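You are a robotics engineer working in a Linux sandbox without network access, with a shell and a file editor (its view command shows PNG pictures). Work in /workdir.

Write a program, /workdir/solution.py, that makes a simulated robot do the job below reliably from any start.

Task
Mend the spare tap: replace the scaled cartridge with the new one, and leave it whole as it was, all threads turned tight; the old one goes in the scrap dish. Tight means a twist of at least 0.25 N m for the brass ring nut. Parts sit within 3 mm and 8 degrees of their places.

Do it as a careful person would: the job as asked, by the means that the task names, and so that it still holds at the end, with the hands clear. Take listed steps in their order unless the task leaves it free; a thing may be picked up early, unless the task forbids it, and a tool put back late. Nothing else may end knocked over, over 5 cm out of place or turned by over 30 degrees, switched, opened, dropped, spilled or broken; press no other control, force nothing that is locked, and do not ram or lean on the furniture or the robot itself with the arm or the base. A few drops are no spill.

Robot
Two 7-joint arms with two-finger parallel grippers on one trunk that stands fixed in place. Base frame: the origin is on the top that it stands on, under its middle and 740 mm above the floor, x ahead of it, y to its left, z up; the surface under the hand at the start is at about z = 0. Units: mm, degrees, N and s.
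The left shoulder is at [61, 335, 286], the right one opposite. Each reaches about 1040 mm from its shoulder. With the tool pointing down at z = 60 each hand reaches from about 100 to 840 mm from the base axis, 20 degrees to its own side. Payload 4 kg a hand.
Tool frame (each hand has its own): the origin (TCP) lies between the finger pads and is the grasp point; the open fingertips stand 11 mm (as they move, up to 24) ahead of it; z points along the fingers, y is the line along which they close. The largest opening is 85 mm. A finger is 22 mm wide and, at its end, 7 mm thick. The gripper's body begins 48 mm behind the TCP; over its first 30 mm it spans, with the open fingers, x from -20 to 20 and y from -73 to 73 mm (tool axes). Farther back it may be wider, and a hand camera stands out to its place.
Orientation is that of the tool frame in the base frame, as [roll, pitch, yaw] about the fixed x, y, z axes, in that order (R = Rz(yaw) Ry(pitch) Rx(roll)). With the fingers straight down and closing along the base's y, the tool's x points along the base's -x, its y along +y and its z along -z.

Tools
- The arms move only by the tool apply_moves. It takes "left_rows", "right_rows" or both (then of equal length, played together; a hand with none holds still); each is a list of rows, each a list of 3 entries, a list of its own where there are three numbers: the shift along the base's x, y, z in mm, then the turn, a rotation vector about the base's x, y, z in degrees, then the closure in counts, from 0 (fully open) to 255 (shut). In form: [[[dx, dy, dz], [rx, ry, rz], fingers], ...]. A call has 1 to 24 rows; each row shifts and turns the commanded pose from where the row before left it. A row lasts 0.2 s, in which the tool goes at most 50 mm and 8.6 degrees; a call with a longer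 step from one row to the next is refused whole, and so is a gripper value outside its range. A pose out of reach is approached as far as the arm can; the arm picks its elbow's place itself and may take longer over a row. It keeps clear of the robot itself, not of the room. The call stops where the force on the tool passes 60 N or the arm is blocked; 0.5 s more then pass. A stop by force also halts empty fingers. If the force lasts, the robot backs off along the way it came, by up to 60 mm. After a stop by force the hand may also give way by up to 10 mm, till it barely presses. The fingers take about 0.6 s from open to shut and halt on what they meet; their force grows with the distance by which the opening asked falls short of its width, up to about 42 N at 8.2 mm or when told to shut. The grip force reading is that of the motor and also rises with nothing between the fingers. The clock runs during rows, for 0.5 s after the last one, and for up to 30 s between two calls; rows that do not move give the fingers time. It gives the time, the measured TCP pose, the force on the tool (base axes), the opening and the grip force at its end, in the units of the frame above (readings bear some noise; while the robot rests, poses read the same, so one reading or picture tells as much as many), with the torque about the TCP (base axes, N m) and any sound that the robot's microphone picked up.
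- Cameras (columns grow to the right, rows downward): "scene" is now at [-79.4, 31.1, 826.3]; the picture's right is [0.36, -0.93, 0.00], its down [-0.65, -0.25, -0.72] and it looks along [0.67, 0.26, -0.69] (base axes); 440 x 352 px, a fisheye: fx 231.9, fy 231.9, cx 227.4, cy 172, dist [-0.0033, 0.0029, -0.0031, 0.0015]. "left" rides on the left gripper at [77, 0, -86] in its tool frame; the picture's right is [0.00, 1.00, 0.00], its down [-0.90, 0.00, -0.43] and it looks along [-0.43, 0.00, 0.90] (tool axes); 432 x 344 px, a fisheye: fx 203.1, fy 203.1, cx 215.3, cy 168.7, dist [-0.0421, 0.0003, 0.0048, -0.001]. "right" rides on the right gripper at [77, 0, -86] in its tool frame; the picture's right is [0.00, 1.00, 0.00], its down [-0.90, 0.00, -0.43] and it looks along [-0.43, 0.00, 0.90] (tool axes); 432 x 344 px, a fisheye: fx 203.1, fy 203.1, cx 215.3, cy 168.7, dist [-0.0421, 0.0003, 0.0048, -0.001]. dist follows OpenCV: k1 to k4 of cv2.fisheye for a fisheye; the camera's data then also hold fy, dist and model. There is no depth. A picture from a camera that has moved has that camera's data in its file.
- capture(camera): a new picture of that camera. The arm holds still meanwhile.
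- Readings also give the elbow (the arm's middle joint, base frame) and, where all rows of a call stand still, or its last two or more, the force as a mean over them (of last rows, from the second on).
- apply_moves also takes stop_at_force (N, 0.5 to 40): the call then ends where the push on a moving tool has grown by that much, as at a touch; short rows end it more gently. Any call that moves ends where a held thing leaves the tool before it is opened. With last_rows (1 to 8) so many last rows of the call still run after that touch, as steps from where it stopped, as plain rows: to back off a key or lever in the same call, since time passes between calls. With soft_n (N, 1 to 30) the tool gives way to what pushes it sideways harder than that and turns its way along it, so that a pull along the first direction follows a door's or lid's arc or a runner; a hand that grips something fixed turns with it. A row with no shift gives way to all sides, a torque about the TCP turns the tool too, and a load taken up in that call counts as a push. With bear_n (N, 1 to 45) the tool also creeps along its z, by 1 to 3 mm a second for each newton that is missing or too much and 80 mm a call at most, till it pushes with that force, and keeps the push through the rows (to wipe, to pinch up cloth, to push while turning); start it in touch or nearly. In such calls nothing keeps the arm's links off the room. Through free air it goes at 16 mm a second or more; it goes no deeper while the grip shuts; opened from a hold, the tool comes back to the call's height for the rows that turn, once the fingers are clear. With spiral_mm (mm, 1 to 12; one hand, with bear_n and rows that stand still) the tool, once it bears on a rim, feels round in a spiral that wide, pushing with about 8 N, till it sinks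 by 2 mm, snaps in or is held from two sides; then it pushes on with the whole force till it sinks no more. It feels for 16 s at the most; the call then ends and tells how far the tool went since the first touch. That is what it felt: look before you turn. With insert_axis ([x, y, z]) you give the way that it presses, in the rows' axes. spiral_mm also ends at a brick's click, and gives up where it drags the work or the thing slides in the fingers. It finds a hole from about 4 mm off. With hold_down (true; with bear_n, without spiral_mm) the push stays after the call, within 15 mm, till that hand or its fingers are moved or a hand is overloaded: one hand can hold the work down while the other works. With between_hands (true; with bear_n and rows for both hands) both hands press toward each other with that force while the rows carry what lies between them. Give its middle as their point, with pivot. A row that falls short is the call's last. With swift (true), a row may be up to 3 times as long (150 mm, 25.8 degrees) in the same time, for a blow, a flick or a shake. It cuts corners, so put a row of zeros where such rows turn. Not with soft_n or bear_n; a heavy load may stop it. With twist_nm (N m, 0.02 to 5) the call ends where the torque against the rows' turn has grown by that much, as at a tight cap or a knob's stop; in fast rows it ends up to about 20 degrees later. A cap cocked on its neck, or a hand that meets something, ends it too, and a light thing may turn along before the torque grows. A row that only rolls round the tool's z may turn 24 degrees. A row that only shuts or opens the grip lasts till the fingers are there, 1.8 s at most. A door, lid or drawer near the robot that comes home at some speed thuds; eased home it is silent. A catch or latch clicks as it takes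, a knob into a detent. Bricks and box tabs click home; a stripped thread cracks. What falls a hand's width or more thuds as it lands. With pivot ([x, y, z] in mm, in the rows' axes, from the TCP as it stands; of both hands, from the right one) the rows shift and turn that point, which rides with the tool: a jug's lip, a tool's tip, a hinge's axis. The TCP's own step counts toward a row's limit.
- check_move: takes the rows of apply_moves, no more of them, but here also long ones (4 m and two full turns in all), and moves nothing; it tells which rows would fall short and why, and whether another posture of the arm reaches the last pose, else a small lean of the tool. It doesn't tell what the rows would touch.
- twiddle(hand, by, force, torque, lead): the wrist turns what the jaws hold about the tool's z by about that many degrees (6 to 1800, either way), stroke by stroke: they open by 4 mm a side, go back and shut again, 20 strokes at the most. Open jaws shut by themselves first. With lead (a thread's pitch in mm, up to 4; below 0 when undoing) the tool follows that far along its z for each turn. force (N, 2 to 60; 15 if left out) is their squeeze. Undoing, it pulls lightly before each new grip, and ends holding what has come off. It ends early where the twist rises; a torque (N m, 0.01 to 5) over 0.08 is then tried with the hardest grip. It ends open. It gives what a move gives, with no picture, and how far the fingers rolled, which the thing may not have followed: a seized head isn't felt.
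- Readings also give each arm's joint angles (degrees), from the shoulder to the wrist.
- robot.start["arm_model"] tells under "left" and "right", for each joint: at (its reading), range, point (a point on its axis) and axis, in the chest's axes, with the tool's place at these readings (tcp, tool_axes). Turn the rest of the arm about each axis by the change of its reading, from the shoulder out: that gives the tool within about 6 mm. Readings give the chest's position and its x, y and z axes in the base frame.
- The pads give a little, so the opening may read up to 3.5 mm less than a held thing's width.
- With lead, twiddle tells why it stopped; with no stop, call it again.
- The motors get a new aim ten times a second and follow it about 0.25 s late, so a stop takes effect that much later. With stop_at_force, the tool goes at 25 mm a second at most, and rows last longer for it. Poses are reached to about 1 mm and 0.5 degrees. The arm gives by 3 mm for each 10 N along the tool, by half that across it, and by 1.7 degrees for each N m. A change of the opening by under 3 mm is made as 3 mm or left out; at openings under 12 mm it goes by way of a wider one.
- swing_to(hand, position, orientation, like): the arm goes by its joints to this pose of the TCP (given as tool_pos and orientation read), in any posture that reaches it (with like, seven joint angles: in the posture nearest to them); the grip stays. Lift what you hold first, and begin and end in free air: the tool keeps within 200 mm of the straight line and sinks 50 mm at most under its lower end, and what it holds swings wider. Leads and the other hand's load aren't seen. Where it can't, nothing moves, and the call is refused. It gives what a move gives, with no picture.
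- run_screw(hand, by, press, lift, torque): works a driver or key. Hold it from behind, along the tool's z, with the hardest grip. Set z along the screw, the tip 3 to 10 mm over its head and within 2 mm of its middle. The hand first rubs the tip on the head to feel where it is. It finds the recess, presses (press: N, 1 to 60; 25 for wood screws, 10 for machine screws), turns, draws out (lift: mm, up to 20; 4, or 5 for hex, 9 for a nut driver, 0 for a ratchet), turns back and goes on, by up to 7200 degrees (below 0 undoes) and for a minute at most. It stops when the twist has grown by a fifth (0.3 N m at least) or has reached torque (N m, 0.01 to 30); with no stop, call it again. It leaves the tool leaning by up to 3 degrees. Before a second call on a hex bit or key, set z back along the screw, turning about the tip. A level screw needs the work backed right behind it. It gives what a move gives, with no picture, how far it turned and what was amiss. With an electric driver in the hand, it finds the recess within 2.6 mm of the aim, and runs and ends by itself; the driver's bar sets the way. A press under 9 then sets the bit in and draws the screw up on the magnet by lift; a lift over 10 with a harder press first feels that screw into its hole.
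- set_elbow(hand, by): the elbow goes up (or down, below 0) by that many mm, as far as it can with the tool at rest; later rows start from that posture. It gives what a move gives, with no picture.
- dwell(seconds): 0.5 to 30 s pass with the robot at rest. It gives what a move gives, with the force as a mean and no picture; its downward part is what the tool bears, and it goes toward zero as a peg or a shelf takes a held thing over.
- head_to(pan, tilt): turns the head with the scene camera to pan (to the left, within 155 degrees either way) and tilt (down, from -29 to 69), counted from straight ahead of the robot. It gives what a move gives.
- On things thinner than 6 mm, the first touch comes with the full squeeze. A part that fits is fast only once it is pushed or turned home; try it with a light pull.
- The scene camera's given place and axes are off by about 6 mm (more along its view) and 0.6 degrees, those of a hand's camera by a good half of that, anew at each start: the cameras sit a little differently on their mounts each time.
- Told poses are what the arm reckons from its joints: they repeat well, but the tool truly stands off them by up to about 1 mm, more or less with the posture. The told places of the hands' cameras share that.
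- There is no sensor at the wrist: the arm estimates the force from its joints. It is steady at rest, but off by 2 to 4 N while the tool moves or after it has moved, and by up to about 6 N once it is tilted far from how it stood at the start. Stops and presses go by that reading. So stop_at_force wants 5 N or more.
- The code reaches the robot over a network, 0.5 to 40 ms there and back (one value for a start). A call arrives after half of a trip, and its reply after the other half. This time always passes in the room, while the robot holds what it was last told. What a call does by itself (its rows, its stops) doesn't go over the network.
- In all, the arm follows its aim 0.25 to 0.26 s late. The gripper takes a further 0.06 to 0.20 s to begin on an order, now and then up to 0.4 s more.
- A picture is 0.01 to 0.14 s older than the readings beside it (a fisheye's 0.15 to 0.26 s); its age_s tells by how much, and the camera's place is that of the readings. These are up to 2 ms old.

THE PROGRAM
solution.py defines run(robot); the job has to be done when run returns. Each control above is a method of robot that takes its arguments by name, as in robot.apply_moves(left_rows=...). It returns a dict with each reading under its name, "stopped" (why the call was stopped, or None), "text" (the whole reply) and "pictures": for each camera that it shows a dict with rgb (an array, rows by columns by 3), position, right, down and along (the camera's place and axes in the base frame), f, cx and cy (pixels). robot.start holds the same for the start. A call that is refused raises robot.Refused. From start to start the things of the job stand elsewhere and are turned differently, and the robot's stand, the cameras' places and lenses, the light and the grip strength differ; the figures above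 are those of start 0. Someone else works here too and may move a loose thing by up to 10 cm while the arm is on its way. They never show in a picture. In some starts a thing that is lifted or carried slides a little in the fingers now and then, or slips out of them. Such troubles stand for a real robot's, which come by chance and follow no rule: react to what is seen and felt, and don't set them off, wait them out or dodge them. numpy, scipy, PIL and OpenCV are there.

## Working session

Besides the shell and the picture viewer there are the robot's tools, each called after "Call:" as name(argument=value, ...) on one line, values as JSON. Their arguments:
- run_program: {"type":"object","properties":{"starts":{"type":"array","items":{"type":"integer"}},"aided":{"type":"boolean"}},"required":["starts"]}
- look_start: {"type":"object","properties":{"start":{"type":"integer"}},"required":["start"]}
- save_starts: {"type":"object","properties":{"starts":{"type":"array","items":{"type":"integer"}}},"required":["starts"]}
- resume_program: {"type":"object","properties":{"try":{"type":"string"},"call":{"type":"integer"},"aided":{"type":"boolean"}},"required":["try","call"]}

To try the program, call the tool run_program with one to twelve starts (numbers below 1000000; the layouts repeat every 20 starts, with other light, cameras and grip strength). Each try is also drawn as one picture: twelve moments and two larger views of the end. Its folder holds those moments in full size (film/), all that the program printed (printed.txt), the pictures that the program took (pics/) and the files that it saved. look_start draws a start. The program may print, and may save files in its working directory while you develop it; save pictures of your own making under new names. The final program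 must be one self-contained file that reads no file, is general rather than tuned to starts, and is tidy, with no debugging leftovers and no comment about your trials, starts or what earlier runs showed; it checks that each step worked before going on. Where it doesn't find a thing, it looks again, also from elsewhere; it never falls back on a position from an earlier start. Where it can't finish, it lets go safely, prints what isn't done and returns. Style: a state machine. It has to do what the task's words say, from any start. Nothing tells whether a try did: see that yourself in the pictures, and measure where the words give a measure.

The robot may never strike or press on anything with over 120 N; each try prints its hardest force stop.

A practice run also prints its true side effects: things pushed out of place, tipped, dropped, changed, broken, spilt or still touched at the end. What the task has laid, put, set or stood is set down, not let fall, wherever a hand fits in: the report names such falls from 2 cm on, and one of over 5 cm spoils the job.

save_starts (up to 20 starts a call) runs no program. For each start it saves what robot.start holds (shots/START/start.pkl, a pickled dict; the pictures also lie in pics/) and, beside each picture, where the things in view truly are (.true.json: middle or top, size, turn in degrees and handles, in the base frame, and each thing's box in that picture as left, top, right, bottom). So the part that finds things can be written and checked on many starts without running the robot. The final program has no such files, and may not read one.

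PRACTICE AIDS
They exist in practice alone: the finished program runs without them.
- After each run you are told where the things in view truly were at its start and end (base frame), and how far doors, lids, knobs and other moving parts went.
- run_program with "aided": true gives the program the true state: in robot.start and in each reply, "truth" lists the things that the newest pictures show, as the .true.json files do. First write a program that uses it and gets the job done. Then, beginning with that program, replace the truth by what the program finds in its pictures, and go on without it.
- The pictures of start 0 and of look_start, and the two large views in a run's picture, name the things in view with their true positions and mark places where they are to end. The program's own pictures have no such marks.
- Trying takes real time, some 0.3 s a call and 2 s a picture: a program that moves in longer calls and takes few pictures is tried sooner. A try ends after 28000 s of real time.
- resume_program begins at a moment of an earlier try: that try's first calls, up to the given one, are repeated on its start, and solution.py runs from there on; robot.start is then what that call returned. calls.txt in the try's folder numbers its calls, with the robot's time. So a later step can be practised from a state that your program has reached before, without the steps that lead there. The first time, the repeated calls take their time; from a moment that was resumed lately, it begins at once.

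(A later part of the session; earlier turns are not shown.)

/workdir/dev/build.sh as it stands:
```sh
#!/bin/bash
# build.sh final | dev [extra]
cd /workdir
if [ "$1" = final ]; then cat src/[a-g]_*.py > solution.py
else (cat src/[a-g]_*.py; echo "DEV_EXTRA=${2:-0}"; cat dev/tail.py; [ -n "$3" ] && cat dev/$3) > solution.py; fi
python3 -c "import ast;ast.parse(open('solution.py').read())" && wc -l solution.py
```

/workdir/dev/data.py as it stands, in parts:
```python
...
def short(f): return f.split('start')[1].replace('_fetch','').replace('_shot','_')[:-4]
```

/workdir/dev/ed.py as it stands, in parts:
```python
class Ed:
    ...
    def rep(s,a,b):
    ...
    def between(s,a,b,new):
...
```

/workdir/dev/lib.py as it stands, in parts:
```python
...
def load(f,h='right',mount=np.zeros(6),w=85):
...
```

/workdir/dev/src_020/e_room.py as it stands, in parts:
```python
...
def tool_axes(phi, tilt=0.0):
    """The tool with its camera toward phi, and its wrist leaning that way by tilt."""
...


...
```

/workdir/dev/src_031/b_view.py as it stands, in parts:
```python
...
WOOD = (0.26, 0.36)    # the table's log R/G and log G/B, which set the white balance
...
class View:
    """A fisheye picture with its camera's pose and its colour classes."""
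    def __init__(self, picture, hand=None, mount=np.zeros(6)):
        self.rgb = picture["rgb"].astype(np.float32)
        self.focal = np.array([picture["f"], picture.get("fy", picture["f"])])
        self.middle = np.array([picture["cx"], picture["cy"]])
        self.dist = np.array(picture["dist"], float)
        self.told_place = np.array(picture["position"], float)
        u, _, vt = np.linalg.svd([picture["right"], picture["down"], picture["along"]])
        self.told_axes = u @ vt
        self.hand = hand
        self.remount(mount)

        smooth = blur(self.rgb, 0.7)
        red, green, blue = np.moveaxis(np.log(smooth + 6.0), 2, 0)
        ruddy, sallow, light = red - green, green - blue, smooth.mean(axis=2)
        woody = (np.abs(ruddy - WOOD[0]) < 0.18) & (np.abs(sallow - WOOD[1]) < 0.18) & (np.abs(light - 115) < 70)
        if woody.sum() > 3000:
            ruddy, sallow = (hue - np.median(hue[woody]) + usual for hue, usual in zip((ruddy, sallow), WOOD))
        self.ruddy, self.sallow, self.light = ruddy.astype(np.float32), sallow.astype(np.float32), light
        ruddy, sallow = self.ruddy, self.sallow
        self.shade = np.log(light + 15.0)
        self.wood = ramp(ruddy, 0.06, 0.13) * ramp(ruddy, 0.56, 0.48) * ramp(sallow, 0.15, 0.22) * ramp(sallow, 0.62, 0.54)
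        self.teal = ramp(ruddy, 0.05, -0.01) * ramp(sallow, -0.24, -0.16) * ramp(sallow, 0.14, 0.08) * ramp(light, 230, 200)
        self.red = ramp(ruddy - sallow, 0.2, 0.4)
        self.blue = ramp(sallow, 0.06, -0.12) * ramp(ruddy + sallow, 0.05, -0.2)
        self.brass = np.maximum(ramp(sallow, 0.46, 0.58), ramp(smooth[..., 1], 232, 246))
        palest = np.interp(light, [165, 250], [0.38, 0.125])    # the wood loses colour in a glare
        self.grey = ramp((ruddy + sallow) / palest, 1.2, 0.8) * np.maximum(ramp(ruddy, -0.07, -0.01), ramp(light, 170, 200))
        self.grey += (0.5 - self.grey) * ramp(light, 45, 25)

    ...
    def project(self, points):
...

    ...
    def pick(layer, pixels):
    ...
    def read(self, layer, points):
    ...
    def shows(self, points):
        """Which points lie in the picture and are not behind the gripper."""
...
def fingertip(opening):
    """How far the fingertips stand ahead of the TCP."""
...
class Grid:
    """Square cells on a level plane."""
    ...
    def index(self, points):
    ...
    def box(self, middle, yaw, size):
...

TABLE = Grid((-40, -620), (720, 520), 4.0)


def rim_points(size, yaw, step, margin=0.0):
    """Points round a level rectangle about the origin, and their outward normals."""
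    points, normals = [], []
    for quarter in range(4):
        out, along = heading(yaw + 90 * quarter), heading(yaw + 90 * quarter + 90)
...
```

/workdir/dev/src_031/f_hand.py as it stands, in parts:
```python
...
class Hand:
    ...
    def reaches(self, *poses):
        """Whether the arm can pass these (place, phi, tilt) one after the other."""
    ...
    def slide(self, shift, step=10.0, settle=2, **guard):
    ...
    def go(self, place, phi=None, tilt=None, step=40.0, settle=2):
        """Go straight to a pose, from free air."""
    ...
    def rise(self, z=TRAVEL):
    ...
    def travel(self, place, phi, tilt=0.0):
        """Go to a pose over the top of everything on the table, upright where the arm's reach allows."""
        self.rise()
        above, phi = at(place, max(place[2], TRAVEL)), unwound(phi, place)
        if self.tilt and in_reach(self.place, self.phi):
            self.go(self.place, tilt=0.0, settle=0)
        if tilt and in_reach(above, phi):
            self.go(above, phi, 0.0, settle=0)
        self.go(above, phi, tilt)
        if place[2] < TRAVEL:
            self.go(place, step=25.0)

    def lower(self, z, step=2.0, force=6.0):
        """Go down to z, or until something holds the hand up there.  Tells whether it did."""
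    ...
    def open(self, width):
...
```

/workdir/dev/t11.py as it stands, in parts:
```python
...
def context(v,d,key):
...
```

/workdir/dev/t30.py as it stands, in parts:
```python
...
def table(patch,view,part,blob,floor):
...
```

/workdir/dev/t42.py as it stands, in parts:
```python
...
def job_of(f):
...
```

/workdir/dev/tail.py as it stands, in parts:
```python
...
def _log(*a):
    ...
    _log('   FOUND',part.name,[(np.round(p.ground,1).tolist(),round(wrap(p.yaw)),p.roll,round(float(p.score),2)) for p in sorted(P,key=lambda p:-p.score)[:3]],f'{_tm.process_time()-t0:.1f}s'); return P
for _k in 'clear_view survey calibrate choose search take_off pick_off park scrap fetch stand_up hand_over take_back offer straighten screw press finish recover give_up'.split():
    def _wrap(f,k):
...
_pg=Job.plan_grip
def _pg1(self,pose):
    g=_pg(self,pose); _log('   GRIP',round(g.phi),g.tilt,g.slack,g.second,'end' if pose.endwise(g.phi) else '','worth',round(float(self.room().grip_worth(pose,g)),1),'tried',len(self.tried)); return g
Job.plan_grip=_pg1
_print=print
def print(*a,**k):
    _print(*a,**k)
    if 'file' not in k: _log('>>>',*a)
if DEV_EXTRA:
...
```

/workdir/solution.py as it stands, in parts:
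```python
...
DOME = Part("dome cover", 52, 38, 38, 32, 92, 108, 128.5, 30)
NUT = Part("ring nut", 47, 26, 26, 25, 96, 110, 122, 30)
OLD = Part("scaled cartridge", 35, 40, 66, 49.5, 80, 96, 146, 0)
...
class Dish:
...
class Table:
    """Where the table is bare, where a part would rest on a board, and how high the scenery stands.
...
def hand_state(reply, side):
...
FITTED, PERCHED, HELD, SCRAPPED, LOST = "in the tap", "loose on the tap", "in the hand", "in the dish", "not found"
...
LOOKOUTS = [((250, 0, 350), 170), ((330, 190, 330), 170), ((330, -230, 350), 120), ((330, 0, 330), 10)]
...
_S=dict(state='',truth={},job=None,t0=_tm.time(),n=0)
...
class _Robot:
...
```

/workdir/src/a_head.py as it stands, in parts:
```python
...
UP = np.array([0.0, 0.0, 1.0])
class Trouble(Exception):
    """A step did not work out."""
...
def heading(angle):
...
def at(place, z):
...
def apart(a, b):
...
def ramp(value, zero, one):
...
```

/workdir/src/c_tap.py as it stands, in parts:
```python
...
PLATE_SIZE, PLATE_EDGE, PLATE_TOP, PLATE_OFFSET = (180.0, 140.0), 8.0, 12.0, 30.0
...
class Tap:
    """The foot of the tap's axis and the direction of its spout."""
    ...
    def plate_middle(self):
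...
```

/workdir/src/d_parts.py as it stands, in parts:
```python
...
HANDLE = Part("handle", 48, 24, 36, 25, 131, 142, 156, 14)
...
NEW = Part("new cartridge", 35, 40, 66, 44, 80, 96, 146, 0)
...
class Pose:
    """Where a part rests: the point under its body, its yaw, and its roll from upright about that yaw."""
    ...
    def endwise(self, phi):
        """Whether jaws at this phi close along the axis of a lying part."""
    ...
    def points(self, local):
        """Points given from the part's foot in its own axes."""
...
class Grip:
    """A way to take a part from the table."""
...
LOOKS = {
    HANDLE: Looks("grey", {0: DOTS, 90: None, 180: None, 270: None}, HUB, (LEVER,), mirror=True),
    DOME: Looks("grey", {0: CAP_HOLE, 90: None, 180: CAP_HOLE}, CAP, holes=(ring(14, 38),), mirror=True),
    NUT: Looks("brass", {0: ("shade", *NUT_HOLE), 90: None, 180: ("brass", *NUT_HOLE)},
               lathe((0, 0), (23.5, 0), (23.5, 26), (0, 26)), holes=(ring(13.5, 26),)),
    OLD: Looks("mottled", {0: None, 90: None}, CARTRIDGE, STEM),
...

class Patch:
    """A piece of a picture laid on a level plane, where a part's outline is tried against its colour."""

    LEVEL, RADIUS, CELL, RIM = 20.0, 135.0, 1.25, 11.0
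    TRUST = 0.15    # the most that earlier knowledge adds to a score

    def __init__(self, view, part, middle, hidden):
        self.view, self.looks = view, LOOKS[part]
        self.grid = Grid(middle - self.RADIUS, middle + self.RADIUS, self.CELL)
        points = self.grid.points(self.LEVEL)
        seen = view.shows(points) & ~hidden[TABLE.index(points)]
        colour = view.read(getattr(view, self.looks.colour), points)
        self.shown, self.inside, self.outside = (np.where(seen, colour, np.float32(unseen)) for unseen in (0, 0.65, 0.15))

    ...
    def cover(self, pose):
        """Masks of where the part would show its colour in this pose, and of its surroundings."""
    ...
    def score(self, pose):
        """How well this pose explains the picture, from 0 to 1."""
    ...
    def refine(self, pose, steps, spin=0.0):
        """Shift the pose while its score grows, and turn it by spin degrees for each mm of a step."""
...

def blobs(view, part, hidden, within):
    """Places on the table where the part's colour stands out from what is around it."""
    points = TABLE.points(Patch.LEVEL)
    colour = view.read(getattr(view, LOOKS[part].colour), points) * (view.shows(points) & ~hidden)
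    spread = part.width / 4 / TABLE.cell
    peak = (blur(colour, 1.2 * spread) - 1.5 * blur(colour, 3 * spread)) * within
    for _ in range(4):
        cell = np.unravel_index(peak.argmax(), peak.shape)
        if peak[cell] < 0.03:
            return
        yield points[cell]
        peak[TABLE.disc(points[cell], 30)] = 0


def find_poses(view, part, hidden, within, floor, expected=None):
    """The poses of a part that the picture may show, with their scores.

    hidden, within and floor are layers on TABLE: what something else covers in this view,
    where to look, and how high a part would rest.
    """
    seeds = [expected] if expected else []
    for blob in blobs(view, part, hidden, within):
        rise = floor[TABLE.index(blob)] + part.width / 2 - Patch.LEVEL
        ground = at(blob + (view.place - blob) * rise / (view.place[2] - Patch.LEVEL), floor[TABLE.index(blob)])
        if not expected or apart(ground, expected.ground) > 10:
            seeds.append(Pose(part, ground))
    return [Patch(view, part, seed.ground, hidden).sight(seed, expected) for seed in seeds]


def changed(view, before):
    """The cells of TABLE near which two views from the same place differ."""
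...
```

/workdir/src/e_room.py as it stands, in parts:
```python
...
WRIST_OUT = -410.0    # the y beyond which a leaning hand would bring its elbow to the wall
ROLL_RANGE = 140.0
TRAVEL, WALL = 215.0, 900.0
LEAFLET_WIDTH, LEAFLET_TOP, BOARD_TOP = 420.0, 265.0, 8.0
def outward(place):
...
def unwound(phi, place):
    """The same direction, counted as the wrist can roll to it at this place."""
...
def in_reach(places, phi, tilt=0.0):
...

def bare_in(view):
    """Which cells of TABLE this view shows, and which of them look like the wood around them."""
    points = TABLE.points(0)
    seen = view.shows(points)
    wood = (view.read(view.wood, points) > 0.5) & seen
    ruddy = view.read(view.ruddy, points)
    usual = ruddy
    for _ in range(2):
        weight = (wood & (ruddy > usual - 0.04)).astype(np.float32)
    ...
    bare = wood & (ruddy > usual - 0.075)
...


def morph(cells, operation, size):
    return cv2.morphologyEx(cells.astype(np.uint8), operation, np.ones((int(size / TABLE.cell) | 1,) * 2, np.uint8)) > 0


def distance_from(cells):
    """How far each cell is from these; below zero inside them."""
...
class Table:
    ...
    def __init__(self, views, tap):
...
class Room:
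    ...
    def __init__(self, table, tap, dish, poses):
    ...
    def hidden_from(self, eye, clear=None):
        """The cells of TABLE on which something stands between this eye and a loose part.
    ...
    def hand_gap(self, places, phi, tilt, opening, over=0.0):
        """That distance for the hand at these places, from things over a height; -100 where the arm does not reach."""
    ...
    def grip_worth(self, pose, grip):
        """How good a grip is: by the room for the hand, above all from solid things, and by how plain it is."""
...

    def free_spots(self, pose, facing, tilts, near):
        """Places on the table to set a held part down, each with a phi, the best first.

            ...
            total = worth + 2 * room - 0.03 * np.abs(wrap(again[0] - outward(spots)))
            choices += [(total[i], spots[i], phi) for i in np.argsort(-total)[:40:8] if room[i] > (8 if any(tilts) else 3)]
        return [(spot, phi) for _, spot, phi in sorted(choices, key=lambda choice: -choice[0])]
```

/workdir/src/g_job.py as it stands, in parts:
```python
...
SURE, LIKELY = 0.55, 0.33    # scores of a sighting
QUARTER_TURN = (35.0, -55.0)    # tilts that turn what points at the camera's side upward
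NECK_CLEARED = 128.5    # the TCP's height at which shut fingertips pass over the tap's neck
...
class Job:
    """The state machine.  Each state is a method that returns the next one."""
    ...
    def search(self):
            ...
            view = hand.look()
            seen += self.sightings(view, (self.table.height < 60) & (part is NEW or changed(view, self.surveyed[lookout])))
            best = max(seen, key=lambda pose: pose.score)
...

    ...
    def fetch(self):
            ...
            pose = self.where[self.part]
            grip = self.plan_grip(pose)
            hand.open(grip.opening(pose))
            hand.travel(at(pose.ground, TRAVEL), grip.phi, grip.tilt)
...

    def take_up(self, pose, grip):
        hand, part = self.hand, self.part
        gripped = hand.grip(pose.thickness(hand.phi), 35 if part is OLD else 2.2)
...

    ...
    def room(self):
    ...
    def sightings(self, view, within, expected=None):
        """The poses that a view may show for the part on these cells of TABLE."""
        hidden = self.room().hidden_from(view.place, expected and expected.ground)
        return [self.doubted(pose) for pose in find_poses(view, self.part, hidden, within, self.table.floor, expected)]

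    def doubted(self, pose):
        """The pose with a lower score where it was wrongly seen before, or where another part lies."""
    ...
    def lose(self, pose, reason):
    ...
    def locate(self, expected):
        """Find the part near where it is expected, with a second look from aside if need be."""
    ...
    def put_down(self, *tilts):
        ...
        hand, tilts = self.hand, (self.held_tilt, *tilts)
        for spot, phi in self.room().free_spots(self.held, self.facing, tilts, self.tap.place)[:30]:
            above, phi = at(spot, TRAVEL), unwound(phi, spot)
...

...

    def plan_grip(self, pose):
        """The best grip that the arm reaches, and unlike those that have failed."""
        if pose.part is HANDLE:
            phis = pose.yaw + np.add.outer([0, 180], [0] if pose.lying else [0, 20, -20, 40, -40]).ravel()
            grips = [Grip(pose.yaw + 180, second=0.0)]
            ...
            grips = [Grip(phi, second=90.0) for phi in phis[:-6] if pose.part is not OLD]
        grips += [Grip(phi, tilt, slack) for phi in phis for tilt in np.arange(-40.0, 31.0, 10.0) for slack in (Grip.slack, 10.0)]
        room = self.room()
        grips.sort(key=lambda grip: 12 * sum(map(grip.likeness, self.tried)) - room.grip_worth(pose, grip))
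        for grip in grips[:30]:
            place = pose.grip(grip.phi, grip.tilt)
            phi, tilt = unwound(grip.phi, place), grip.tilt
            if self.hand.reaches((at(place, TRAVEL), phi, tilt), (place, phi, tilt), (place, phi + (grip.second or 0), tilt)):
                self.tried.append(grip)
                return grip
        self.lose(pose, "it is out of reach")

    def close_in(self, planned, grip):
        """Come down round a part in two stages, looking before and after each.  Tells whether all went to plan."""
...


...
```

```bash
cd /workdir && cat > dev/t45.py <<'E'
from t42 import *
import collections
C=pickle.load(open('dev/t44.pkl','rb'))
def sample(near):
    cnt=collections.Counter(); out=[]
    for c in C:
        f,key,g,yaw,roll,u,tilt=c
        if key not in('handle','dome'): continue
        if (abs(u[0]-30)<115 and abs(u[1])<95)!=near: continue
        k=(os.path.dirname(f),key,tuple(np.round(g[:2]/15)),roll); cnt[k]+=1
        if cnt[k]<=(5 if near else 3) and (near or roll or hash(k)%4==0 or 'search' in f): out.append(c)
    return out
def variant(v,n):
    if n==0: return v.grey
    lw=np.median(v.light[v.wood>.9])
    deep=ramp(v.ruddy,-0.08,-0.14)*ramp(v.light,lw,0.8*lw)*v.teal
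    k={1:5,2:7,3:9,4:7}[n]
    near=cv2.dilate(deep.astype(np.float32),np.ones((k,k)))
    hi,lo=(0.95,0.75) if n<4 else (0.8,0.6)
    return (v.grey*(1-near*ramp(v.light,hi*lw,lo*lw))).astype(np.float32)
if __name__=='__main__':
  near=sys.argv[1]=='near'; R=[]
  for f,key,g,yaw,roll,u,tilt in sample(near):
    d=pickle.load(open(f,'rb')); v=View(d['pic'],d['hand'],d['mount']); part=NAMES[key][1]
    if not v.shows(g): continue
    hid=context(v,d,0); g=g.copy()
    if abs(u[0]-30)<90 and abs(u[1])<70: g[2]=12
    g0=v.grey; row=[]
    for n in range(5):
        v.grey=g0; v.grey=variant(v,n); P=Patch(v,part,g,hid); q=P.refine(Pose(part,g,yaw,roll),(2.5,1.2),2.); row.append(q.score)
    R.append(row)
    if near: print(short(f),roll,np.round(row,2))
  R=np.array(R); print(len(R),R.mean(0),np.percentile(R-R[:,:1],[0,5,50],axis=0))
E
export PYTHONPATH=dev:$PYTHONPATH; python3 dev/t45.py near & python3 dev/t45.py far; wait
```

```text
101/v040_search_handle 180 [0.56 0.56 0.57 0.57 0.57]
101/v044_handle 180 [0.57 0.57 0.57 0.57 0.57]
101/v046_handle 180 [0.64 0.65 0.65 0.65 0.65]
101/v049_handle 180 [0.61 0.61 0.61 0.61 0.61]
112/v074_search_handle 180 [0.54 0.54 0.55 0.56 0.56]
112/v076_search_handle 180 [0.49 0.49 0.5  0.51 0.5 ]
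112/v078_search_handle 180 [0.52 0.53 0.54 0.54 0.54]
112/v080_search_handle 180 [0.33 0.33 0.33 0.33 0.33]
112/v084_handle 180 [0.37 0.51 0.52 0.53 0.52]
336/v068_search_dome 0 [0.26 0.26 0.27 0.28 0.27]
336/v070_search_dome 0 [0.51 0.54 0.56 0.58 0.56]
336/v072_search_dome 0 [0. 0. 0. 0. 0.]
336/v074_search_dome 0 [0.24 0.25 0.26 0.27 0.25]
336/v079_dome 0 [0.35 0.39 0.41 0.42 0.41]
336/v426_dome 0 [0.39 0.42 0.44 0.45 0.43]
336/v436_dome 0 [0.47 0.48 0.49 0.5  0.49]
336/v438_dome 0 [0.55 0.58 0.6  0.6  0.58]
336/v446_dome 0 [0.49 0.52 0.54 0.55 0.53]
336/v448_dome 0 [0.55 0.61 0.63 0.63 0.61]
336/v068_search_dome 0 [0.26 0.26 0.27 0.27 0.27]
336/v070_search_dome 0 [0.55 0.59 0.61 0.62 0.6 ]
336/v076_dome 0 [0.37 0.38 0.39 0.4  0.39]
336/v079_dome 0 [0.48 0.5  0.5  0.51 0.5 ]
336/v082_dome 0 [0.43 0.43 0.44 0.44 0.43]
351/v580_search_handle 180 [0.34 0.37 0.38 0.39 0.38]
351/v582_search_handle 180 [0.11 0.11 0.11 0.11 0.11]
351/v585_search_handle 180 [0. 0. 0. 0. 0.]
27 [0.41 0.43 0.43 0.44 0.43] [[ 0.   -0.   -0.   -0.   -0.  ]
 [ 0.   -0.   -0.   -0.   -0.  ]
 [ 0.    0.01  0.02  0.02  0.02]]
230 [0.67 0.67 0.67 0.67 0.67] [[ 0.   -0.   -0.   -0.01 -0.  ]
 [ 0.   -0.   -0.   -0.   -0.  ]
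 [ 0.    0.    0.    0.    0.  ]]
```

```bash
cd /workdir && cat > dev/t43.py <<'E'
from t45 import *
f=sys.argv[1]; j=job_of(f); d=pickle.load(open(f,'rb'))
v=View(d['pic'],d['hand'],d['mount']); v.grey=variant(v,3)
hid=j.room().hidden_from(v.place)
g=np.array([float(x) for x in sys.argv[2].split(',')])
P=Patch(v,j.part,g[:3],hid)
p=Pose(j.part,g[:3],g[3],g[4]); print('score',P.score(p)); q=P.refine(p,(2.5,1.2,.6),2.); print(q.ground,q.yaw,q.score)
c,a=P.cover(q); print(cv2.mean(P.inside,c)[0],cv2.mean(P.outside,a)[0],np.median(v.light[v.wood>.9]))
pts=P.grid.points(20); im=v.pick(v.rgb,v.project(pts))
t=lambda x:np.dstack([x*255]*3)
M=np.hstack([x[40:190,10:160] for x in [im,t(P.inside),np.dstack([c*255,a*255,P.shown*255])]]).astype(np.uint8)
cv2.imwrite('pics/a.png',cv2.resize(M[:,:,::-1],None,fx=3.5,fy=3.5))
print(im[95:150:2,75].round().tolist())
E
export PYTHONPATH=dev:$PYTHONPATH; rm pics/a.png; python3 dev/t43.py runs/032_start351/v580_search_handle.pkl 229.7,16.3,12,-58,180
```

```text
score 0.39373639658864046
[229.7  15.7  12. ] -56.8 0.4010073910099256
0.9583210844722292 0.28564557259238127 136.53459
[[127.0, 103.0, 80.0], [117.0, 95.0, 72.0], [113.0, 91.0, 70.0], [103.0, 84.0, 68.0], [83.0, 71.0, 62.0], [55.0, 53.0, 50.0], [41.0, 44.0, 45.0], [38.0, 42.0, 45.0], [37.0, 42.0, 46.0], [33.0, 38.0, 42.0], [47.0, 49.0, 53.0], [106.0, 103.0, 108.0], [161.0, 158.0, 163.0], [170.0, 167.0, 169.0], [154.0, 150.0, 151.0], [157.0, 153.0, 152.0], [160.0, 157.0, 155.0], [162.0, 159.0, 158.0], [165.0, 161.0, 163.0], [176.0, 174.0, 175.0], [187.0, 186.0, 187.0], [165.0, 165.0, 167.0], [103.0, 105.0, 107.0], [46.0, 50.0, 53.0], [37.0, 42.0, 45.0], [41.0, 46.0, 51.0], [40.0, 46.0, 52.0], [42.0, 48.0, 53.0]]
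```

View /workdir/pics/a.png

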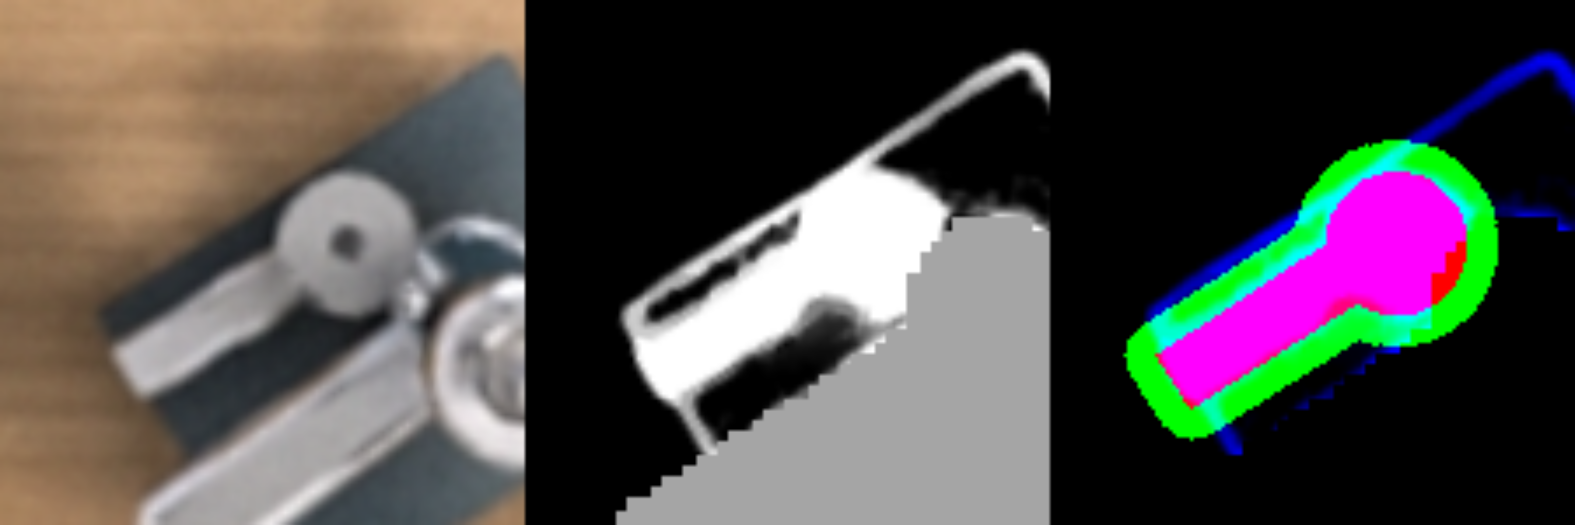

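```bash
cd /workdir && cat > dev/t46.py <<'E'
from t45 import *
def variant2(P,v,tap,n):
    pts=P.grid.points(20); 
    if n==0: return
    on=P.grid.box(tap.plate_middle(),tap.yaw,np.array(PLATE_SIZE)+20)
    lw=np.median(v.light[v.wood>.9]); lo,hi={1:(.4,.6),2:(.5,.75),3:(.6,.9),4:(.7,1.0)}[n]
    k=np.where(on,ramp(v.read(v.light,pts),lo*lw,hi*lw),1).astype(np.float32)
    seen=P.inside==P.outside
    P.shown,P.inside,P.outside=(np.where(seen,x*k,x) for x in(P.shown,P.inside,P.outside))
R=[]
for f,key,g,yaw,roll,u,tilt in sample(True):
    d=pickle.load(open(f,'rb')); v=View(d['pic'],d['hand'],d['mount']); part=NAMES[key][1]
    if not v.shows(g): continue
    hid=context(v,d,0); g=g.copy()
    if abs(u[0]-30)<90 and abs(u[1])<70: g[2]=12
    row=[]
    for n in range(5):
        P=Patch(v,part,g,hid); variant2(P,v,Tap(*d['tap']),n); q=P.refine(Pose(part,g,yaw,roll),(2.5,1.2),2.); row.append(q.score)
    R.append(row); print(short(f),roll,np.round(row,2))
print(np.mean(R,0))
E
export PYTHONPATH=dev:$PYTHONPATH; python3 dev/t46.py
```

```text
101/v040_search_handle 180 [0.56 0.63 0.63 0.63 0.62]
101/v044_handle 180 [0.57 0.58 0.61 0.64 0.66]
101/v046_handle 180 [0.64 0.66 0.66 0.66 0.66]
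101/v049_handle 180 [0.61 0.62 0.62 0.62 0.62]
112/v074_search_handle 180 [0.54 0.55 0.56 0.56 0.55]
112/v076_search_handle 180 [0.49 0.55 0.57 0.59 0.61]
112/v078_search_handle 180 [0.52 0.54 0.55 0.54 0.54]
112/v080_search_handle 180 [0.33 0.33 0.34 0.4  0.46]
112/v084_handle 180 [0.37 0.55 0.57 0.61 0.6 ]
336/v068_search_dome 0 [0.26 0.39 0.51 0.61 0.68]
336/v070_search_dome 0 [0.51 0.55 0.58 0.61 0.64]
336/v072_search_dome 0 [0. 0. 0. 0. 0.]
336/v074_search_dome 0 [0.24 0.25 0.33 0.44 0.56]
336/v079_dome 0 [0.35 0.41 0.49 0.59 0.67]
336/v426_dome 0 [0.39 0.48 0.58 0.67 0.72]
336/v436_dome 0 [0.47 0.54 0.6  0.66 0.69]
336/v438_dome 0 [0.55 0.56 0.58 0.59 0.59]
336/v446_dome 0 [0.49 0.57 0.63 0.67 0.7 ]
336/v448_dome 0 [0.55 0.59 0.6  0.61 0.61]
336/v068_search_dome 0 [0.26 0.41 0.54 0.63 0.7 ]
336/v070_search_dome 0 [0.55 0.59 0.6  0.63 0.65]
336/v076_dome 0 [0.37 0.41 0.52 0.63 0.68]
336/v079_dome 0 [0.48 0.51 0.56 0.59 0.61]
336/v082_dome 0 [0.43 0.43 0.42 0.42 0.42]
351/v580_search_handle 180 [0.34 0.61 0.68 0.69 0.65]
351/v582_search_handle 180 [0.11 0.11 0.07 0.03 0.  ]
351/v585_search_handle 180 [0. 0. 0. 0. 0.]
[0.41 0.46 0.5  0.53 0.55]
```

```bash
cd /workdir && for r in runs/032_start*; do grep -E "GRIP|>>> fetch|park:|offer:|scrap:|stand_up:|hand_over:" $r/log.txt | awk -v r=$r '/GRIP/{if(g)print r,g,"-> replan"; g=$0; next} />>> fetch/{if(g)print r,g,"->",$0; g=""; next} {if(g)print r,g,"-> OK"; g=""}'; done | sed 's/runs\/032_start//' | awk '{for(i=1;i<=NF;i++) if($i=="worth" && $(i+1)<12) print}' | grep -v -E "^(344|347|351).*(reach|replan)" | cut -c1-140; cat dev/x4.py | head -30
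```

```text
315    GRIP -32 20.0 30.0 None  worth 8.0 tried 1 -> OK
336    GRIP -25 20.0 30.0 None  worth 11.8 tried 1 -> OK
336    GRIP 11 -30.0 30.0 None  worth -10.7 tried 1 -> OK
341    GRIP 461 0.0 30.0 None end worth 8.4 tried 1 -> >>> fetch (scaled cartridge): it is not where it was
341    GRIP 26 0.0 30.0 None  worth 4.1 tried 4 -> OK
341    GRIP 175 20.0 30.0 None  worth 5.3 tried 1 -> replan
341    GRIP -4 -40.0 30.0 None  worth 8.3 tried 1 -> replan
341    GRIP 175 20.0 30.0 None  worth 5.3 tried 1 -> replan
341    GRIP 176 20.0 30.0 None  worth 5.3 tried 1 -> OK
343    GRIP 450 -20.0 10.0 None  worth -28.1 tried 1 -> OK
351    GRIP 146 20.0 10.0 None  worth -5.5 tried 1 -> >>> fetch (new cartridge): the part slipped out of the fingers
351    GRIP 155 10.0 30.0 None  worth 9.1 tried 1 -> OK
351    GRIP 32 -10.0 10.0 None end worth 1.8 tried 2 -> >>> fetch (handle): the fingers did not close on it
351    GRIP 61 -20.0 30.0 None end worth -44.5 tried 3 -> >>> fetch (handle): it is not where it was
351    GRIP 61 -40.0 10.0 None end worth -48.3 tried 4 -> >>> fetch (handle): it is not where it was
351    GRIP 362 -40.0 30.0 None  worth -69.9 tried 7 -> >>> fetch (handle): the fingers did not close on it

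_rng=np.random.default_rng(); _S['drops']=0
_scrap=Job.scrap; _sight=Job.sightings
def _scrap2(self):
    h=self.hand
    _S['state']='drop:scaled'
    if _S['drops']>=5:
        self.put_down(); h.rise(); return None
    _S['drops']+=1
    room=self.room()
    spots=TABLE.points(0)[::3,::3].reshape(-1,3)
    ok=(room.gap(spots[:,None])>35)&in_reach(spots+40*UP,0)&in_reach(spots+215*UP,0)&(np.linalg.norm(spots-self.tap.place,axis=1)<300)&(room.gap(spots[:,None]+150*UP)>80)
    spot=_rng.choice(spots[ok]); phi=outward(spot)+_rng.uniform(-60,60)
    h.travel(at(spot,TRAVEL),phi)
    if _rng.random()<.75:
        h.go(at(spot,110),tilt=float(_rng.choice([-25,25])) if in_reach(at(spot,110),phi,25) and in_reach(at(spot,110),phi,-25) else 0.0)
        h.open(85)
    else: self.set_down(spot+self.held.hold*UP)
    h.rise()
    self.where[OLD]=LOST
    return self.choose
_scrap2.__name__='scrap'
Job.scrap=_scrap2
def _sight2(self,view,within,clear=None):
    if self.part is not OLD: return _sight(self,view,within,clear)
    t=_S['truth'].get('scaled cartridge')
    if not t: return []
    p=Pose(OLD,np.zeros(3),t['yaw'],0 if t['tilt']<40 else 90,0.5)
    p.ground=np.array(t['centre'])-UP*(17.5 if p.roll else 33); p.ground[2]=0 if p.ground[2]<3 else p.ground[2]
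    return [p]
```

```bash
cd /workdir && cp -r src dev/src_032 && cat > /tmp/p1.py <<'E'
import sys; sys.path.insert(0,'dev'); from ed import Ed
with Ed('src/b_view.py') as e:
    e.rep('''        if woody.sum() > 3000:
            ruddy, sallow = (hue - np.median(hue[woody]) + usual for hue, usual in zip((ruddy, sallow), WOOD))
''','''        self.wood_light = 130.0
        if woody.sum() > 3000:
            ruddy, sallow = (hue - np.median(hue[woody]) + usual for hue, usual in zip((ruddy, sallow), WOOD))
            self.wood_light = float(np.median(light[woody]))
''')
    e.rep('''TABLE = Grid((-40, -620), (720, 520), 4.0)

''','''TABLE = Grid((-40, -620), (720, 520), 4.0)


def morph(cells, operation, size):
    return cv2.morphologyEx(cells.astype(np.uint8), operation, np.ones((int(size / TABLE.cell) | 1,) * 2, np.uint8)) > 0

''')
with Ed('src/e_room.py') as e:
    e.rep('''def morph(cells, operation, size):
    return cv2.morphologyEx(cells.astype(np.uint8), operation, np.ones((int(size / TABLE.cell) | 1,) * 2, np.uint8)) > 0


''','')
    e.rep('''    def free_spots(self''','''    def drags(self, pose):
        """Ways to draw a part toward open table with the shut fingertips on it: (start, end, phi, tilt), the best first."""
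        shifts = np.array([60 * heading(angle) for angle in range(0, 360, 15)])
        ways = pose.ground + 25 * UP + np.linspace(0.2, 1, 5)[:, None] * shifts[:, None]
        shift = shifts[np.minimum(self.gap(ways[..., None, :]), 60).sum(axis=1).argmax()]
        choices = []
        for phi in outward(pose.ground) + np.arange(-135.0, 136.0, 15.0):
            for tilt in np.arange(-40.0, 31.0, 10.0):
                start = 2 * pose.middle - pose.ground - fingertip(0) * tool_axes(phi, tilt)[:, 2]
                gap = self.hand_gap(np.array([start, start + shift]), phi, tilt, 0, self.CLUTTER + 3).min()
                if gap > -15:
                    choices.append((min(gap, 15) - 0.2 * abs(tilt), (start, start + shift, phi, tilt)))
        return [drag for _, drag in sorted(choices, key=lambda choice: -choice[0])]

    def free_spots(self''')
with Ed('src/d_parts.py') as e:
    e.rep('''class Patch:
''','''def colour_at(view, part, points, floor):
    """How much these points show of a part's colour.  The plate's rim and shadows are grey too, but dimmer than chrome."""
    colour = view.read(getattr(view, LOOKS[part].colour), points)
    if LOOKS[part].mirror:
        plate = morph(floor == PLATE_TOP, cv2.MORPH_DILATE, 20)[TABLE.index(points)]
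        colour[plate] *= ramp(view.read(view.light, points)[plate] / view.wood_light, 0.6, 0.9)
    return colour


class Patch:
''')
    e.rep("def __init__(self, view, part, middle, hidden):","def __init__(self, view, part, middle, hidden, floor):")
    e.rep("colour = view.read(getattr(view, self.looks.colour), points)","colour = colour_at(view, part, points, floor)")
    e.rep("def blobs(view, part, hidden, within):","def blobs(view, part, hidden, within, floor):")
    e.rep("colour = view.read(getattr(view, LOOKS[part].colour), points) * (view.shows(points) & ~hidden)","colour = colour_at(view, part, points, floor) * (view.shows(points) & ~hidden)")
    e.rep("for blob in blobs(view, part, hidden, within):","for blob in blobs(view, part, hidden, within, floor):")
    e.rep("Patch(view, part, seed.ground, hidden).sight","Patch(view, part, seed.ground, hidden, floor).sight")
with Ed('src/f_hand.py') as e:
    e.rep('''        if self.tilt and in_reach(self.place, self.phi):
            self.go(self.place, tilt=0.0, settle=0)
        if tilt and in_reach(above, phi):
            self.go(above, phi, 0.0, settle=0)
''','''        for leaning, upright in ((self.tilt, (self.place, self.phi, 0.0)), (tilt, (above, phi, 0.0))):
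            if leaning and in_reach(*upright) and self.reaches(upright):
                self.go(*upright, settle=0)
''')
with Ed('src/g_job.py') as e:
    e.rep("self.sightings(view, (self.table.height < 60) & (part is NEW or changed(view, self.surveyed[lookout])))","self.sightings(view, part is NEW or changed(view, self.surveyed[lookout]))")
    e.rep('''        hidden = self.room().hidden_from(view.place, expected and expected.ground)
        return [self.doubted(pose) for pose in find_poses(view, self.part, hidden, within, self.table.floor, expected)]
''','''        hidden, free = self.room().hidden_from(view.place, expected and expected.ground), self.table.height < 60
        poses = find_poses(view, self.part, hidden, within & free, self.table.floor, expected)
        return [self.doubted(pose) for pose in poses if free[TABLE.index(pose.ground)]]
''')
    e.rep('''            grip = self.plan_grip(pose)
''','''            grip = self.plan_grip(pose) if len(self.tried) < 4 else None
            if not grip:
                return self.drag_clear
''')
    e.rep('''    def take_up(self, pose, grip):
''','''    def drag_clear(self):
        """Press the shut fingertips on a part that is hemmed in, and draw it toward open table."""
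        hand, pose = self.hand, self.where[self.part]
        self.tried = []
        for start, end, phi, tilt in self.room().drags(pose)[:30]:
            if hand.reaches((at(start, TRAVEL), phi, tilt), (start, phi, tilt), (end, phi, tilt)):
                break
        else:
            self.lose(pose, "it is out of reach")
        hand.travel(at(start, TRAVEL), phi, tilt)
        seen = self.locate(pose)
        if apart(seen.ground, pose.ground) > 12:
            return self.fetch
        hand.open(0)
        hand.go(hand.place + (seen.ground - pose.ground) * [1, 1, 0])
        if hand.lower(start[2] - 20, 5.0, 7.0):
            hand.slide(end - start, 5.0, bear_n=8)
        hand.rise()
        hand.open(85)
        place = seen.ground + end - start
        expected = replace(seen, ground=at(place, self.table.floor[TABLE.index(place)]), evidence=None)
        if apart(self.locate(expected).ground, seen.ground) < 15:
            raise Trouble("it cannot be drawn clear")
        return self.fetch

    def take_up(self, pose, grip):
''')
    e.rep('''        """The best grip that the arm reaches, and unlike those that have failed."""''','''        """The best grip that the arm reaches, and unlike those that have failed; None if there is no room for one."""''')
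    e.rep('''        grips.sort(key=lambda grip: 12 * sum(map(grip.likeness, self.tried)) - room.grip_worth(pose, grip))
        for grip in grips[:30]:
''','''        rated = [(room.grip_worth(pose, grip) - 12 * sum(map(grip.likeness, self.tried)), grip) for grip in grips]
        for worth, grip in sorted(rated, key=lambda choice: -choice[0])[:30]:
''')
    e.rep('''            if self.hand.reaches((at(place, TRAVEL), phi, tilt), (place, phi, tilt), (place, phi + (grip.second or 0), tilt)):
                self.tried.append(grip)
                return grip
        self.lose(pose, "it is out of reach")
''','''            path = (at(place, TRAVEL), phi, tilt), (place, phi, tilt), (place, phi + (grip.second or 0), tilt)
            if worth > -15 and self.hand.reaches(*path):
                self.tried.append(grip)
                return grip
        return None
''')
E
python3 /tmp/p1.py && cat dev/x1.py dev/x3.py | head -60; sed -n 570,582p runs/032_start351/calls.txt
```

```text
def run(robot):
    j=Job(_Robot(robot)); _S['job']=j; h=j.hand; h.closure=255; h.load=DOME
    C=np.array([260.3,-44.6,0])
    for off,kw in (((1.6,0),{}),((0,-2.5),{}),((-2.5,2.5),{}),((0,1.5),dict(spiral_mm=2.5)),((3,0),dict(bear_n=4))):
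        h.go_exactly(at(C+[*off,0],160)); h.lower(140)
        k=dict(bear_n=8,spiral_mm=5); k.update(kw)
        if h.place[2]>145: h.rest(4,**k)
        if h.place[2]<150: h.nudge(10); h.rest()
        h.rise(162)

def shoot(j,pose):
    h=j.hand; h.rise(); h.open(80); _S['state']=f"shot{int(pose.roll)}:"+pose.part.name.split()[0]
    o=outward(pose.ground); g=pose.ground; phi=h.phi
    for p,ph in ((at(g,340)+70*heading(o+110),o+100),(at(g,TRAVEL),o-70),(at(g,TRAVEL),phi),(at(g,pose.top+45),phi)):
        if h.reaches((p,unwound(ph,p),0.0)): h.go(p,unwound(ph,p),0.0); h.look()
    h.rise()
def grab(j):
    j.fetch()
def flip_round(j,steps):
    h=j.hand
    for r0,r1 in steps:
        _S['state']='flip:'+j.part.name.split()[0]
        pose=j.where[j.part]; h.open(j.part.width+16)
        phi=j._phi; h.travel(at(pose.ground,pose.top+45),phi); h.lower(pose.hold,5.0,7.0); h.look()
        # 0 -> lying with its top away from the camera -> inverted -> lying, top toward the camera -> upright
        t=Pose(j.part,pose.ground,phi+(-90 if r0==0 else 90),r1)
        j.quarter_turn(pose,t,*QUARTER_TURN); h.go(t.ground+t.hold*UP,tilt=0.0); h.look(); shoot(j,t)
def run(robot):
    j=Job(_Robot(robot)); _S['job']=j; h=j.hand
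    j.clear_view(); j.survey(); j.calibrate(); j.part=NEW; j.search()
    j.part=HANDLE; j.take_off()
    try:
        for new in (180.0,90.0,270.0,0.0):
            _S['state']='turn:handle'; j.roll_handle(j.held.roll,new); j.park(); shoot(j,j.where[HANDLE])
            if new:
                while j.fetch().__name__=='park': j.park()
    except Trouble as e: print('handle',e); return
    for part in (DOME,NUT,OLD,NEW):
        j.part=part
        try:
            if part is NEW: j.fetch()
            else: j.take_off()
            _S['state']='flip:'+part.name.split()[0]
            j.put_down([j.held_tilt,35.0,0.0,-55.0]); j._phi=h.phi; shoot(j,j.where[part])
            flip_round(j,[(0,90.0)] if part in (OLD,NEW) else [(0,90.0),(90,180.0)])
            if part is OLD: j.fetch(); j.scrap(); h.go(at(h.place,300)); h.look()
            else:
                j.fetch(); j.stand_up(); h.look()
                j.fetch(); j.park()
        except Trouble as e:
            print(part.name,e)
            if h.loaded: j.park()
            h.open(80); h.rise()
570 939.5 s capture
571 945.0 s apply_moves
572 950.3 s apply_moves
573 951.4 s apply_moves
574 951.4 s capture
575 957.0 s apply_moves
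576 959.9 s apply_moves
577 959.9 s capture
578 966.3 s apply_moves
579 968.5 s apply_moves
580 970.0 s apply_moves
581 971.2 s apply_moves
582 972.3 s apply_moves
```

```bash
cd /workdir && cat > /tmp/p2.py <<'E'
import sys; sys.path.insert(0,'dev'); from ed import Ed
with Ed('src/e_room.py') as e:
    e.between('''    def drags(self, pose):''','''    def free_spots(self''','''    def drags(self, pose):
        """Ways to draw a part toward open table with the shut fingertips on it: (start, end, phi, tilt), the best first."""
        shifts = np.array([60 * heading(angle) for angle in range(0, 360, 15)])
        ways = (at(pose.ground, 0) + np.linspace(0, 1, 6)[:, None] * shifts[:, None])[..., None, :]
        solid, every = (np.minimum(self.gap(ways + over * UP), 60) for over in (self.CLUTTER + 3, 0))
        passable = solid.min(axis=1) > min(solid[0, 0], pose.part.width / 2) - 4
        passable &= solid[:, -1] > solid[0, 0] + 15
        if not passable.any():
            return []
        shift, choices = shifts[passable][(solid + every)[passable].sum(axis=1).argmax()], []
        for phi in outward(pose.ground) + np.arange(-135.0, 136.0, 15.0):
            for tilt in TILTS:
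                start = 2 * pose.middle - pose.ground - fingertip(0) * tool_axes(phi, tilt)[:, 2]
                gap = self.hand_gap(np.array([start, start + shift]), phi, tilt, 0, self.CLUTTER + 3).min()
                if gap > -15:
                    choices.append((min(gap, 15) - 0.2 * abs(tilt), (start, start + shift, phi, tilt)))
        return best_first(choices)

''')
    e.rep('''            choices += [(total[i], spots[i], phi) for i in''','''            choices += [(total[i], (spots[i], phi)) for i in''')
    e.rep('''        return [(spot, phi) for _, spot, phi in sorted(choices, key=lambda choice: -choice[0])]
''','''        return best_first(choices)
''')
    e.rep('''ROLL_RANGE = 140.0
''','''ROLL_RANGE, TILTS = 140.0, np.arange(-40.0, 31.0, 10.0)
''')
    e.rep('''def bare_in(view):''','''def best_first(rated):
    """The best few of these (worth, choice) pairs' choices."""
    return [choice for _, choice in sorted(rated, key=lambda pair: -pair[0])[:30]]


def bare_in(view):''')
with Ed('src/g_job.py') as e:
    e.rep('''            grip = self.plan_grip(pose) if len(self.tried) < 4 else None
            if not grip:
                return self.drag_clear
''','''            grip, worth = self.plan_grip(pose)
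            drag = worth - 8 * len(self.tried) < CRAMPED and self.plan_drag(pose)
            if drag:
                return self.drag_clear(pose, *drag)
            if worth < HOPELESS:
                self.lose(pose, "it is out of reach")
            self.tried.append(grip)
''')
    e.between('''    def drag_clear(self):''','''        hand.travel(at(start, TRAVEL), phi, tilt)''','''    def drag_clear(self, pose, start, end, phi, tilt):
        """Press the shut fingertips on a part that is hemmed in, and draw it toward open table."""
        hand, self.tried = self.hand, []
        hand.open(85)
''')
    e.between('''    def plan_grip(self, pose):''','''        if pose.part is HANDLE:
            phis''','''    def plan_grip(self, pose):
        """The best grip that the arm reaches, and unlike those that have failed, with its worth."""
''')
    e.between('''        grips += [Grip(phi, tilt, slack)''','''    def close_in(''','''        grips += [Grip(phi, tilt, slack) for phi in phis for tilt in TILTS for slack in (Grip.slack, 10.0)]
        room = self.room()
        worths = [room.grip_worth(pose, grip) - 12 * sum(map(grip.likeness, self.tried)) for grip in grips]
        for grip, worth in best_first(zip(worths, zip(grips, worths))):
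            place = pose.grip(grip.phi, grip.tilt)
            phi, tilt = unwound(grip.phi, place), grip.tilt
            if self.hand.reaches((at(place, TRAVEL), phi, tilt), (place, phi, tilt), (place, phi + (grip.second or 0), tilt)):
                return grip, worth
        return None, -np.inf

    def plan_drag(self, pose):
        for start, end, phi, tilt in self.room().drags(pose):
            if self.hand.reaches((at(start, TRAVEL), phi, tilt), (start, phi, tilt), (end, phi, tilt)):
                return start, end, phi, tilt
        return None

''')
    e.rep("self.tap.place)[:30]:","self.tap.place):")
    e.rep('''QUARTER_TURN = ''','''CRAMPED, HOPELESS = -12.0, -40.0    # worths of a grip
QUARTER_TURN = ''')
with Ed('dev/tail.py') as e:
    e.between("def _pg1(self,pose):","Job.plan_grip=_pg1",'''def _pg1(self,pose):
    g,w=_pg(self,pose); _log('   GRIP',*((round(g.phi),g.tilt,g.slack,g.second,'end' if pose.endwise(g.phi) else '') if g else (None,)),'worth',round(float(w),1),'tried',len(self.tried)); return g,w
_pd=Job.plan_drag
def _pd1(self,pose):
    g=_pd(self,pose); _log('   DRAG',g and (np.round(g[0]),np.round(g[1]-g[0]),round(g[2]),g[3])); return g
Job.plan_drag=_pd1
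''')
    e.rep("scrap fetch stand_up","scrap fetch drag_clear stand_up")
E
python3 /tmp/p2.py && cat dev/ed.py && grep -n "def drag_clear" -A 24 src/g_job.py; grep -n "" runs/032_start351/calls.txt | awk '$2>968 && $2<976'
cat > dev/t47.py <<'E'
from t42 import *
j=job_of('runs/032_start351/v580_search_handle.pkl'); p=Pose(HANDLE,np.array([229.7,15.7,12]),-57,180)
print(j.tap); print(j.plan_grip(p)); t0=time.time(); print(j.room().drags(p)[:3],time.time()-t0)
d=pickle.load(open('runs/032_start351/v580_search_handle.pkl','rb')); v=View(d['pic'],d['hand'],d['mount'])
for q in j.sightings(v,True): print(q.ground,q.yaw,q.roll,q.score)
E
export PYTHONPATH=dev:$PYTHONPATH; python3 dev/t47.py
```

```text
class Ed:
    def __init__(s,f): s.f='/workdir/'+f; s.s=open(s.f).read()
    def rep(s,a,b):
        assert s.s.count(a)==1,(s.s.count(a),a); s.s=s.s.replace(a,b); return s
    def between(s,a,b,new):
        assert s.s.count(a)==1,(s.s.count(a),a)
        i=s.s.index(a); j=s.s.index(b,i); s.s=s.s[:i]+new+s.s[j:]; return s
    def __enter__(s): return s
    def __exit__(s,t,*a):
        if not t: open(s.f,'w').write(s.s)
217:    def drag_clear(self, pose, start, end, phi, tilt):
218-        """Press the shut fingertips on a part that is hemmed in, and draw it toward open table."""
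219-        hand, self.tried = self.hand, []
220-        hand.open(85)
221-        hand.travel(at(start, TRAVEL), phi, tilt)
222-        seen = self.locate(pose)
223-        if apart(seen.ground, pose.ground) > 12:
224-            return self.fetch
225-        hand.open(0)
226-        hand.go(hand.place + (seen.ground - pose.ground) * [1, 1, 0])
227-        if hand.lower(start[2] - 20, 5.0, 7.0):
228-            hand.slide(end - start, 5.0, bear_n=8)
229-        hand.rise()
230-        hand.open(85)
231-        place = seen.ground + end - start
232-        expected = replace(seen, ground=at(place, self.table.floor[TABLE.index(place)]), evidence=None)
233-        if apart(self.locate(expected).ground, seen.ground) < 15:
234-            raise Trouble("it cannot be drawn clear")
235-        return self.fetch
236-
237-    def take_up(self, pose, grip):
238-        hand, part = self.hand, self.part
239-        gripped = hand.grip(pose.thickness(hand.phi), 35 if part is OLD else 2.2)
240-        if gripped and grip.second:
241-            hand.open(part.width + 16)
579:579 968.5 s apply_moves
580:580 970.0 s apply_moves
581:581 971.2 s apply_moves
582:582 972.3 s apply_moves
583:583 974.4 s apply_moves
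584:584 974.4 s capture
Tap(place=array([252.75,  62.44,   0.  ]), yaw=np.float64(-57.360030680720904))
(Grip(phi=np.int64(123), tilt=np.float64(0.0), slack=30.0, second=None), np.float64(-23.173786380943696))
[(array([232.41,   7.95,  58.55]), array([180.45, -22.05,  58.55]), np.float64(-70.68931904718488), np.float64(20.0)), (array([232.41,   7.95,  58.55]), array([180.45, -22.05,  58.55]), np.float64(109.31068095281512), np.float64(-20.0)), (array([225.94,  17.51,  59.64]), array([173.98, -12.49,  59.64]), np.float64(-25.68931904718488), np.float64(-10.0))] 0.1462879180908203
[229.82  17.05  12.  ] 301.2 180 0.6793123572102131
[263.27 -37.63  12.  ] 305.0 270 0.43489263416457336
[ 509.69 -166.64    0.  ] 78.60000000000001 180 0.4423515007364682
```

```bash
cd /workdir && cat > dev/resume.py <<'E'

import glob as _gl
def resume_job(robot,f):
    import os
    r=os.path.dirname(f); L=lambda x:_pk.load(open(x,'rb')); d=L(f); st=L(r+'/start.pkl')
    j=Job(_Robot(robot)); _S['job']=j; j.hand.mount=d['mount']
    V=lambda x:View(L(x)['pic'],L(x)['hand'],d['mount'])
    j.views=[View(st['pictures']['scene'])]+[View(st['pictures'][h],hand_state(st,h)) for h in('left','right')]
    j.surveyed=dict(zip(LOOKOUTS,[V(x) for x in sorted(_gl.glob(r+'/v*survey*.pkl'))[-4:]]))
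    j.tap=Tap(*d['tap']); j.dish=Dish(*d['dish'])
    j.table=Table([*j.views,*j.surveyed.values(),*[V(x) for x in sorted(_gl.glob(r+'/v*calib*.pkl'))[-5:][:2]]],j.tap)
    P={p.name:p for p in(HANDLE,DOME,NUT,OLD,NEW)}; K={x:x for x in(FITTED,PERCHED,HELD,SCRAPPED,LOST)}
    j.where={P[k]:Pose(P[k],*w) if isinstance(w,tuple) else K[w] for k,w in d['where'].items()}; j.part=P[d['part']]
    j.held=Pose(j.part,np.zeros(3)); j.clear_view=j.recover
    return j
def run(robot):
    j=resume_job(robot,RESUME)
    try: j.run()
    finally: print('real',round(_tm.time()-_S['t0']),'calls',_S['n'])
E
dev/build.sh dev 0 resume.py && echo "RESUME='/workdir/runs/032_start351/v580_search_handle.pkl'" >> solution.py
```

```text
1744 solution.py
```

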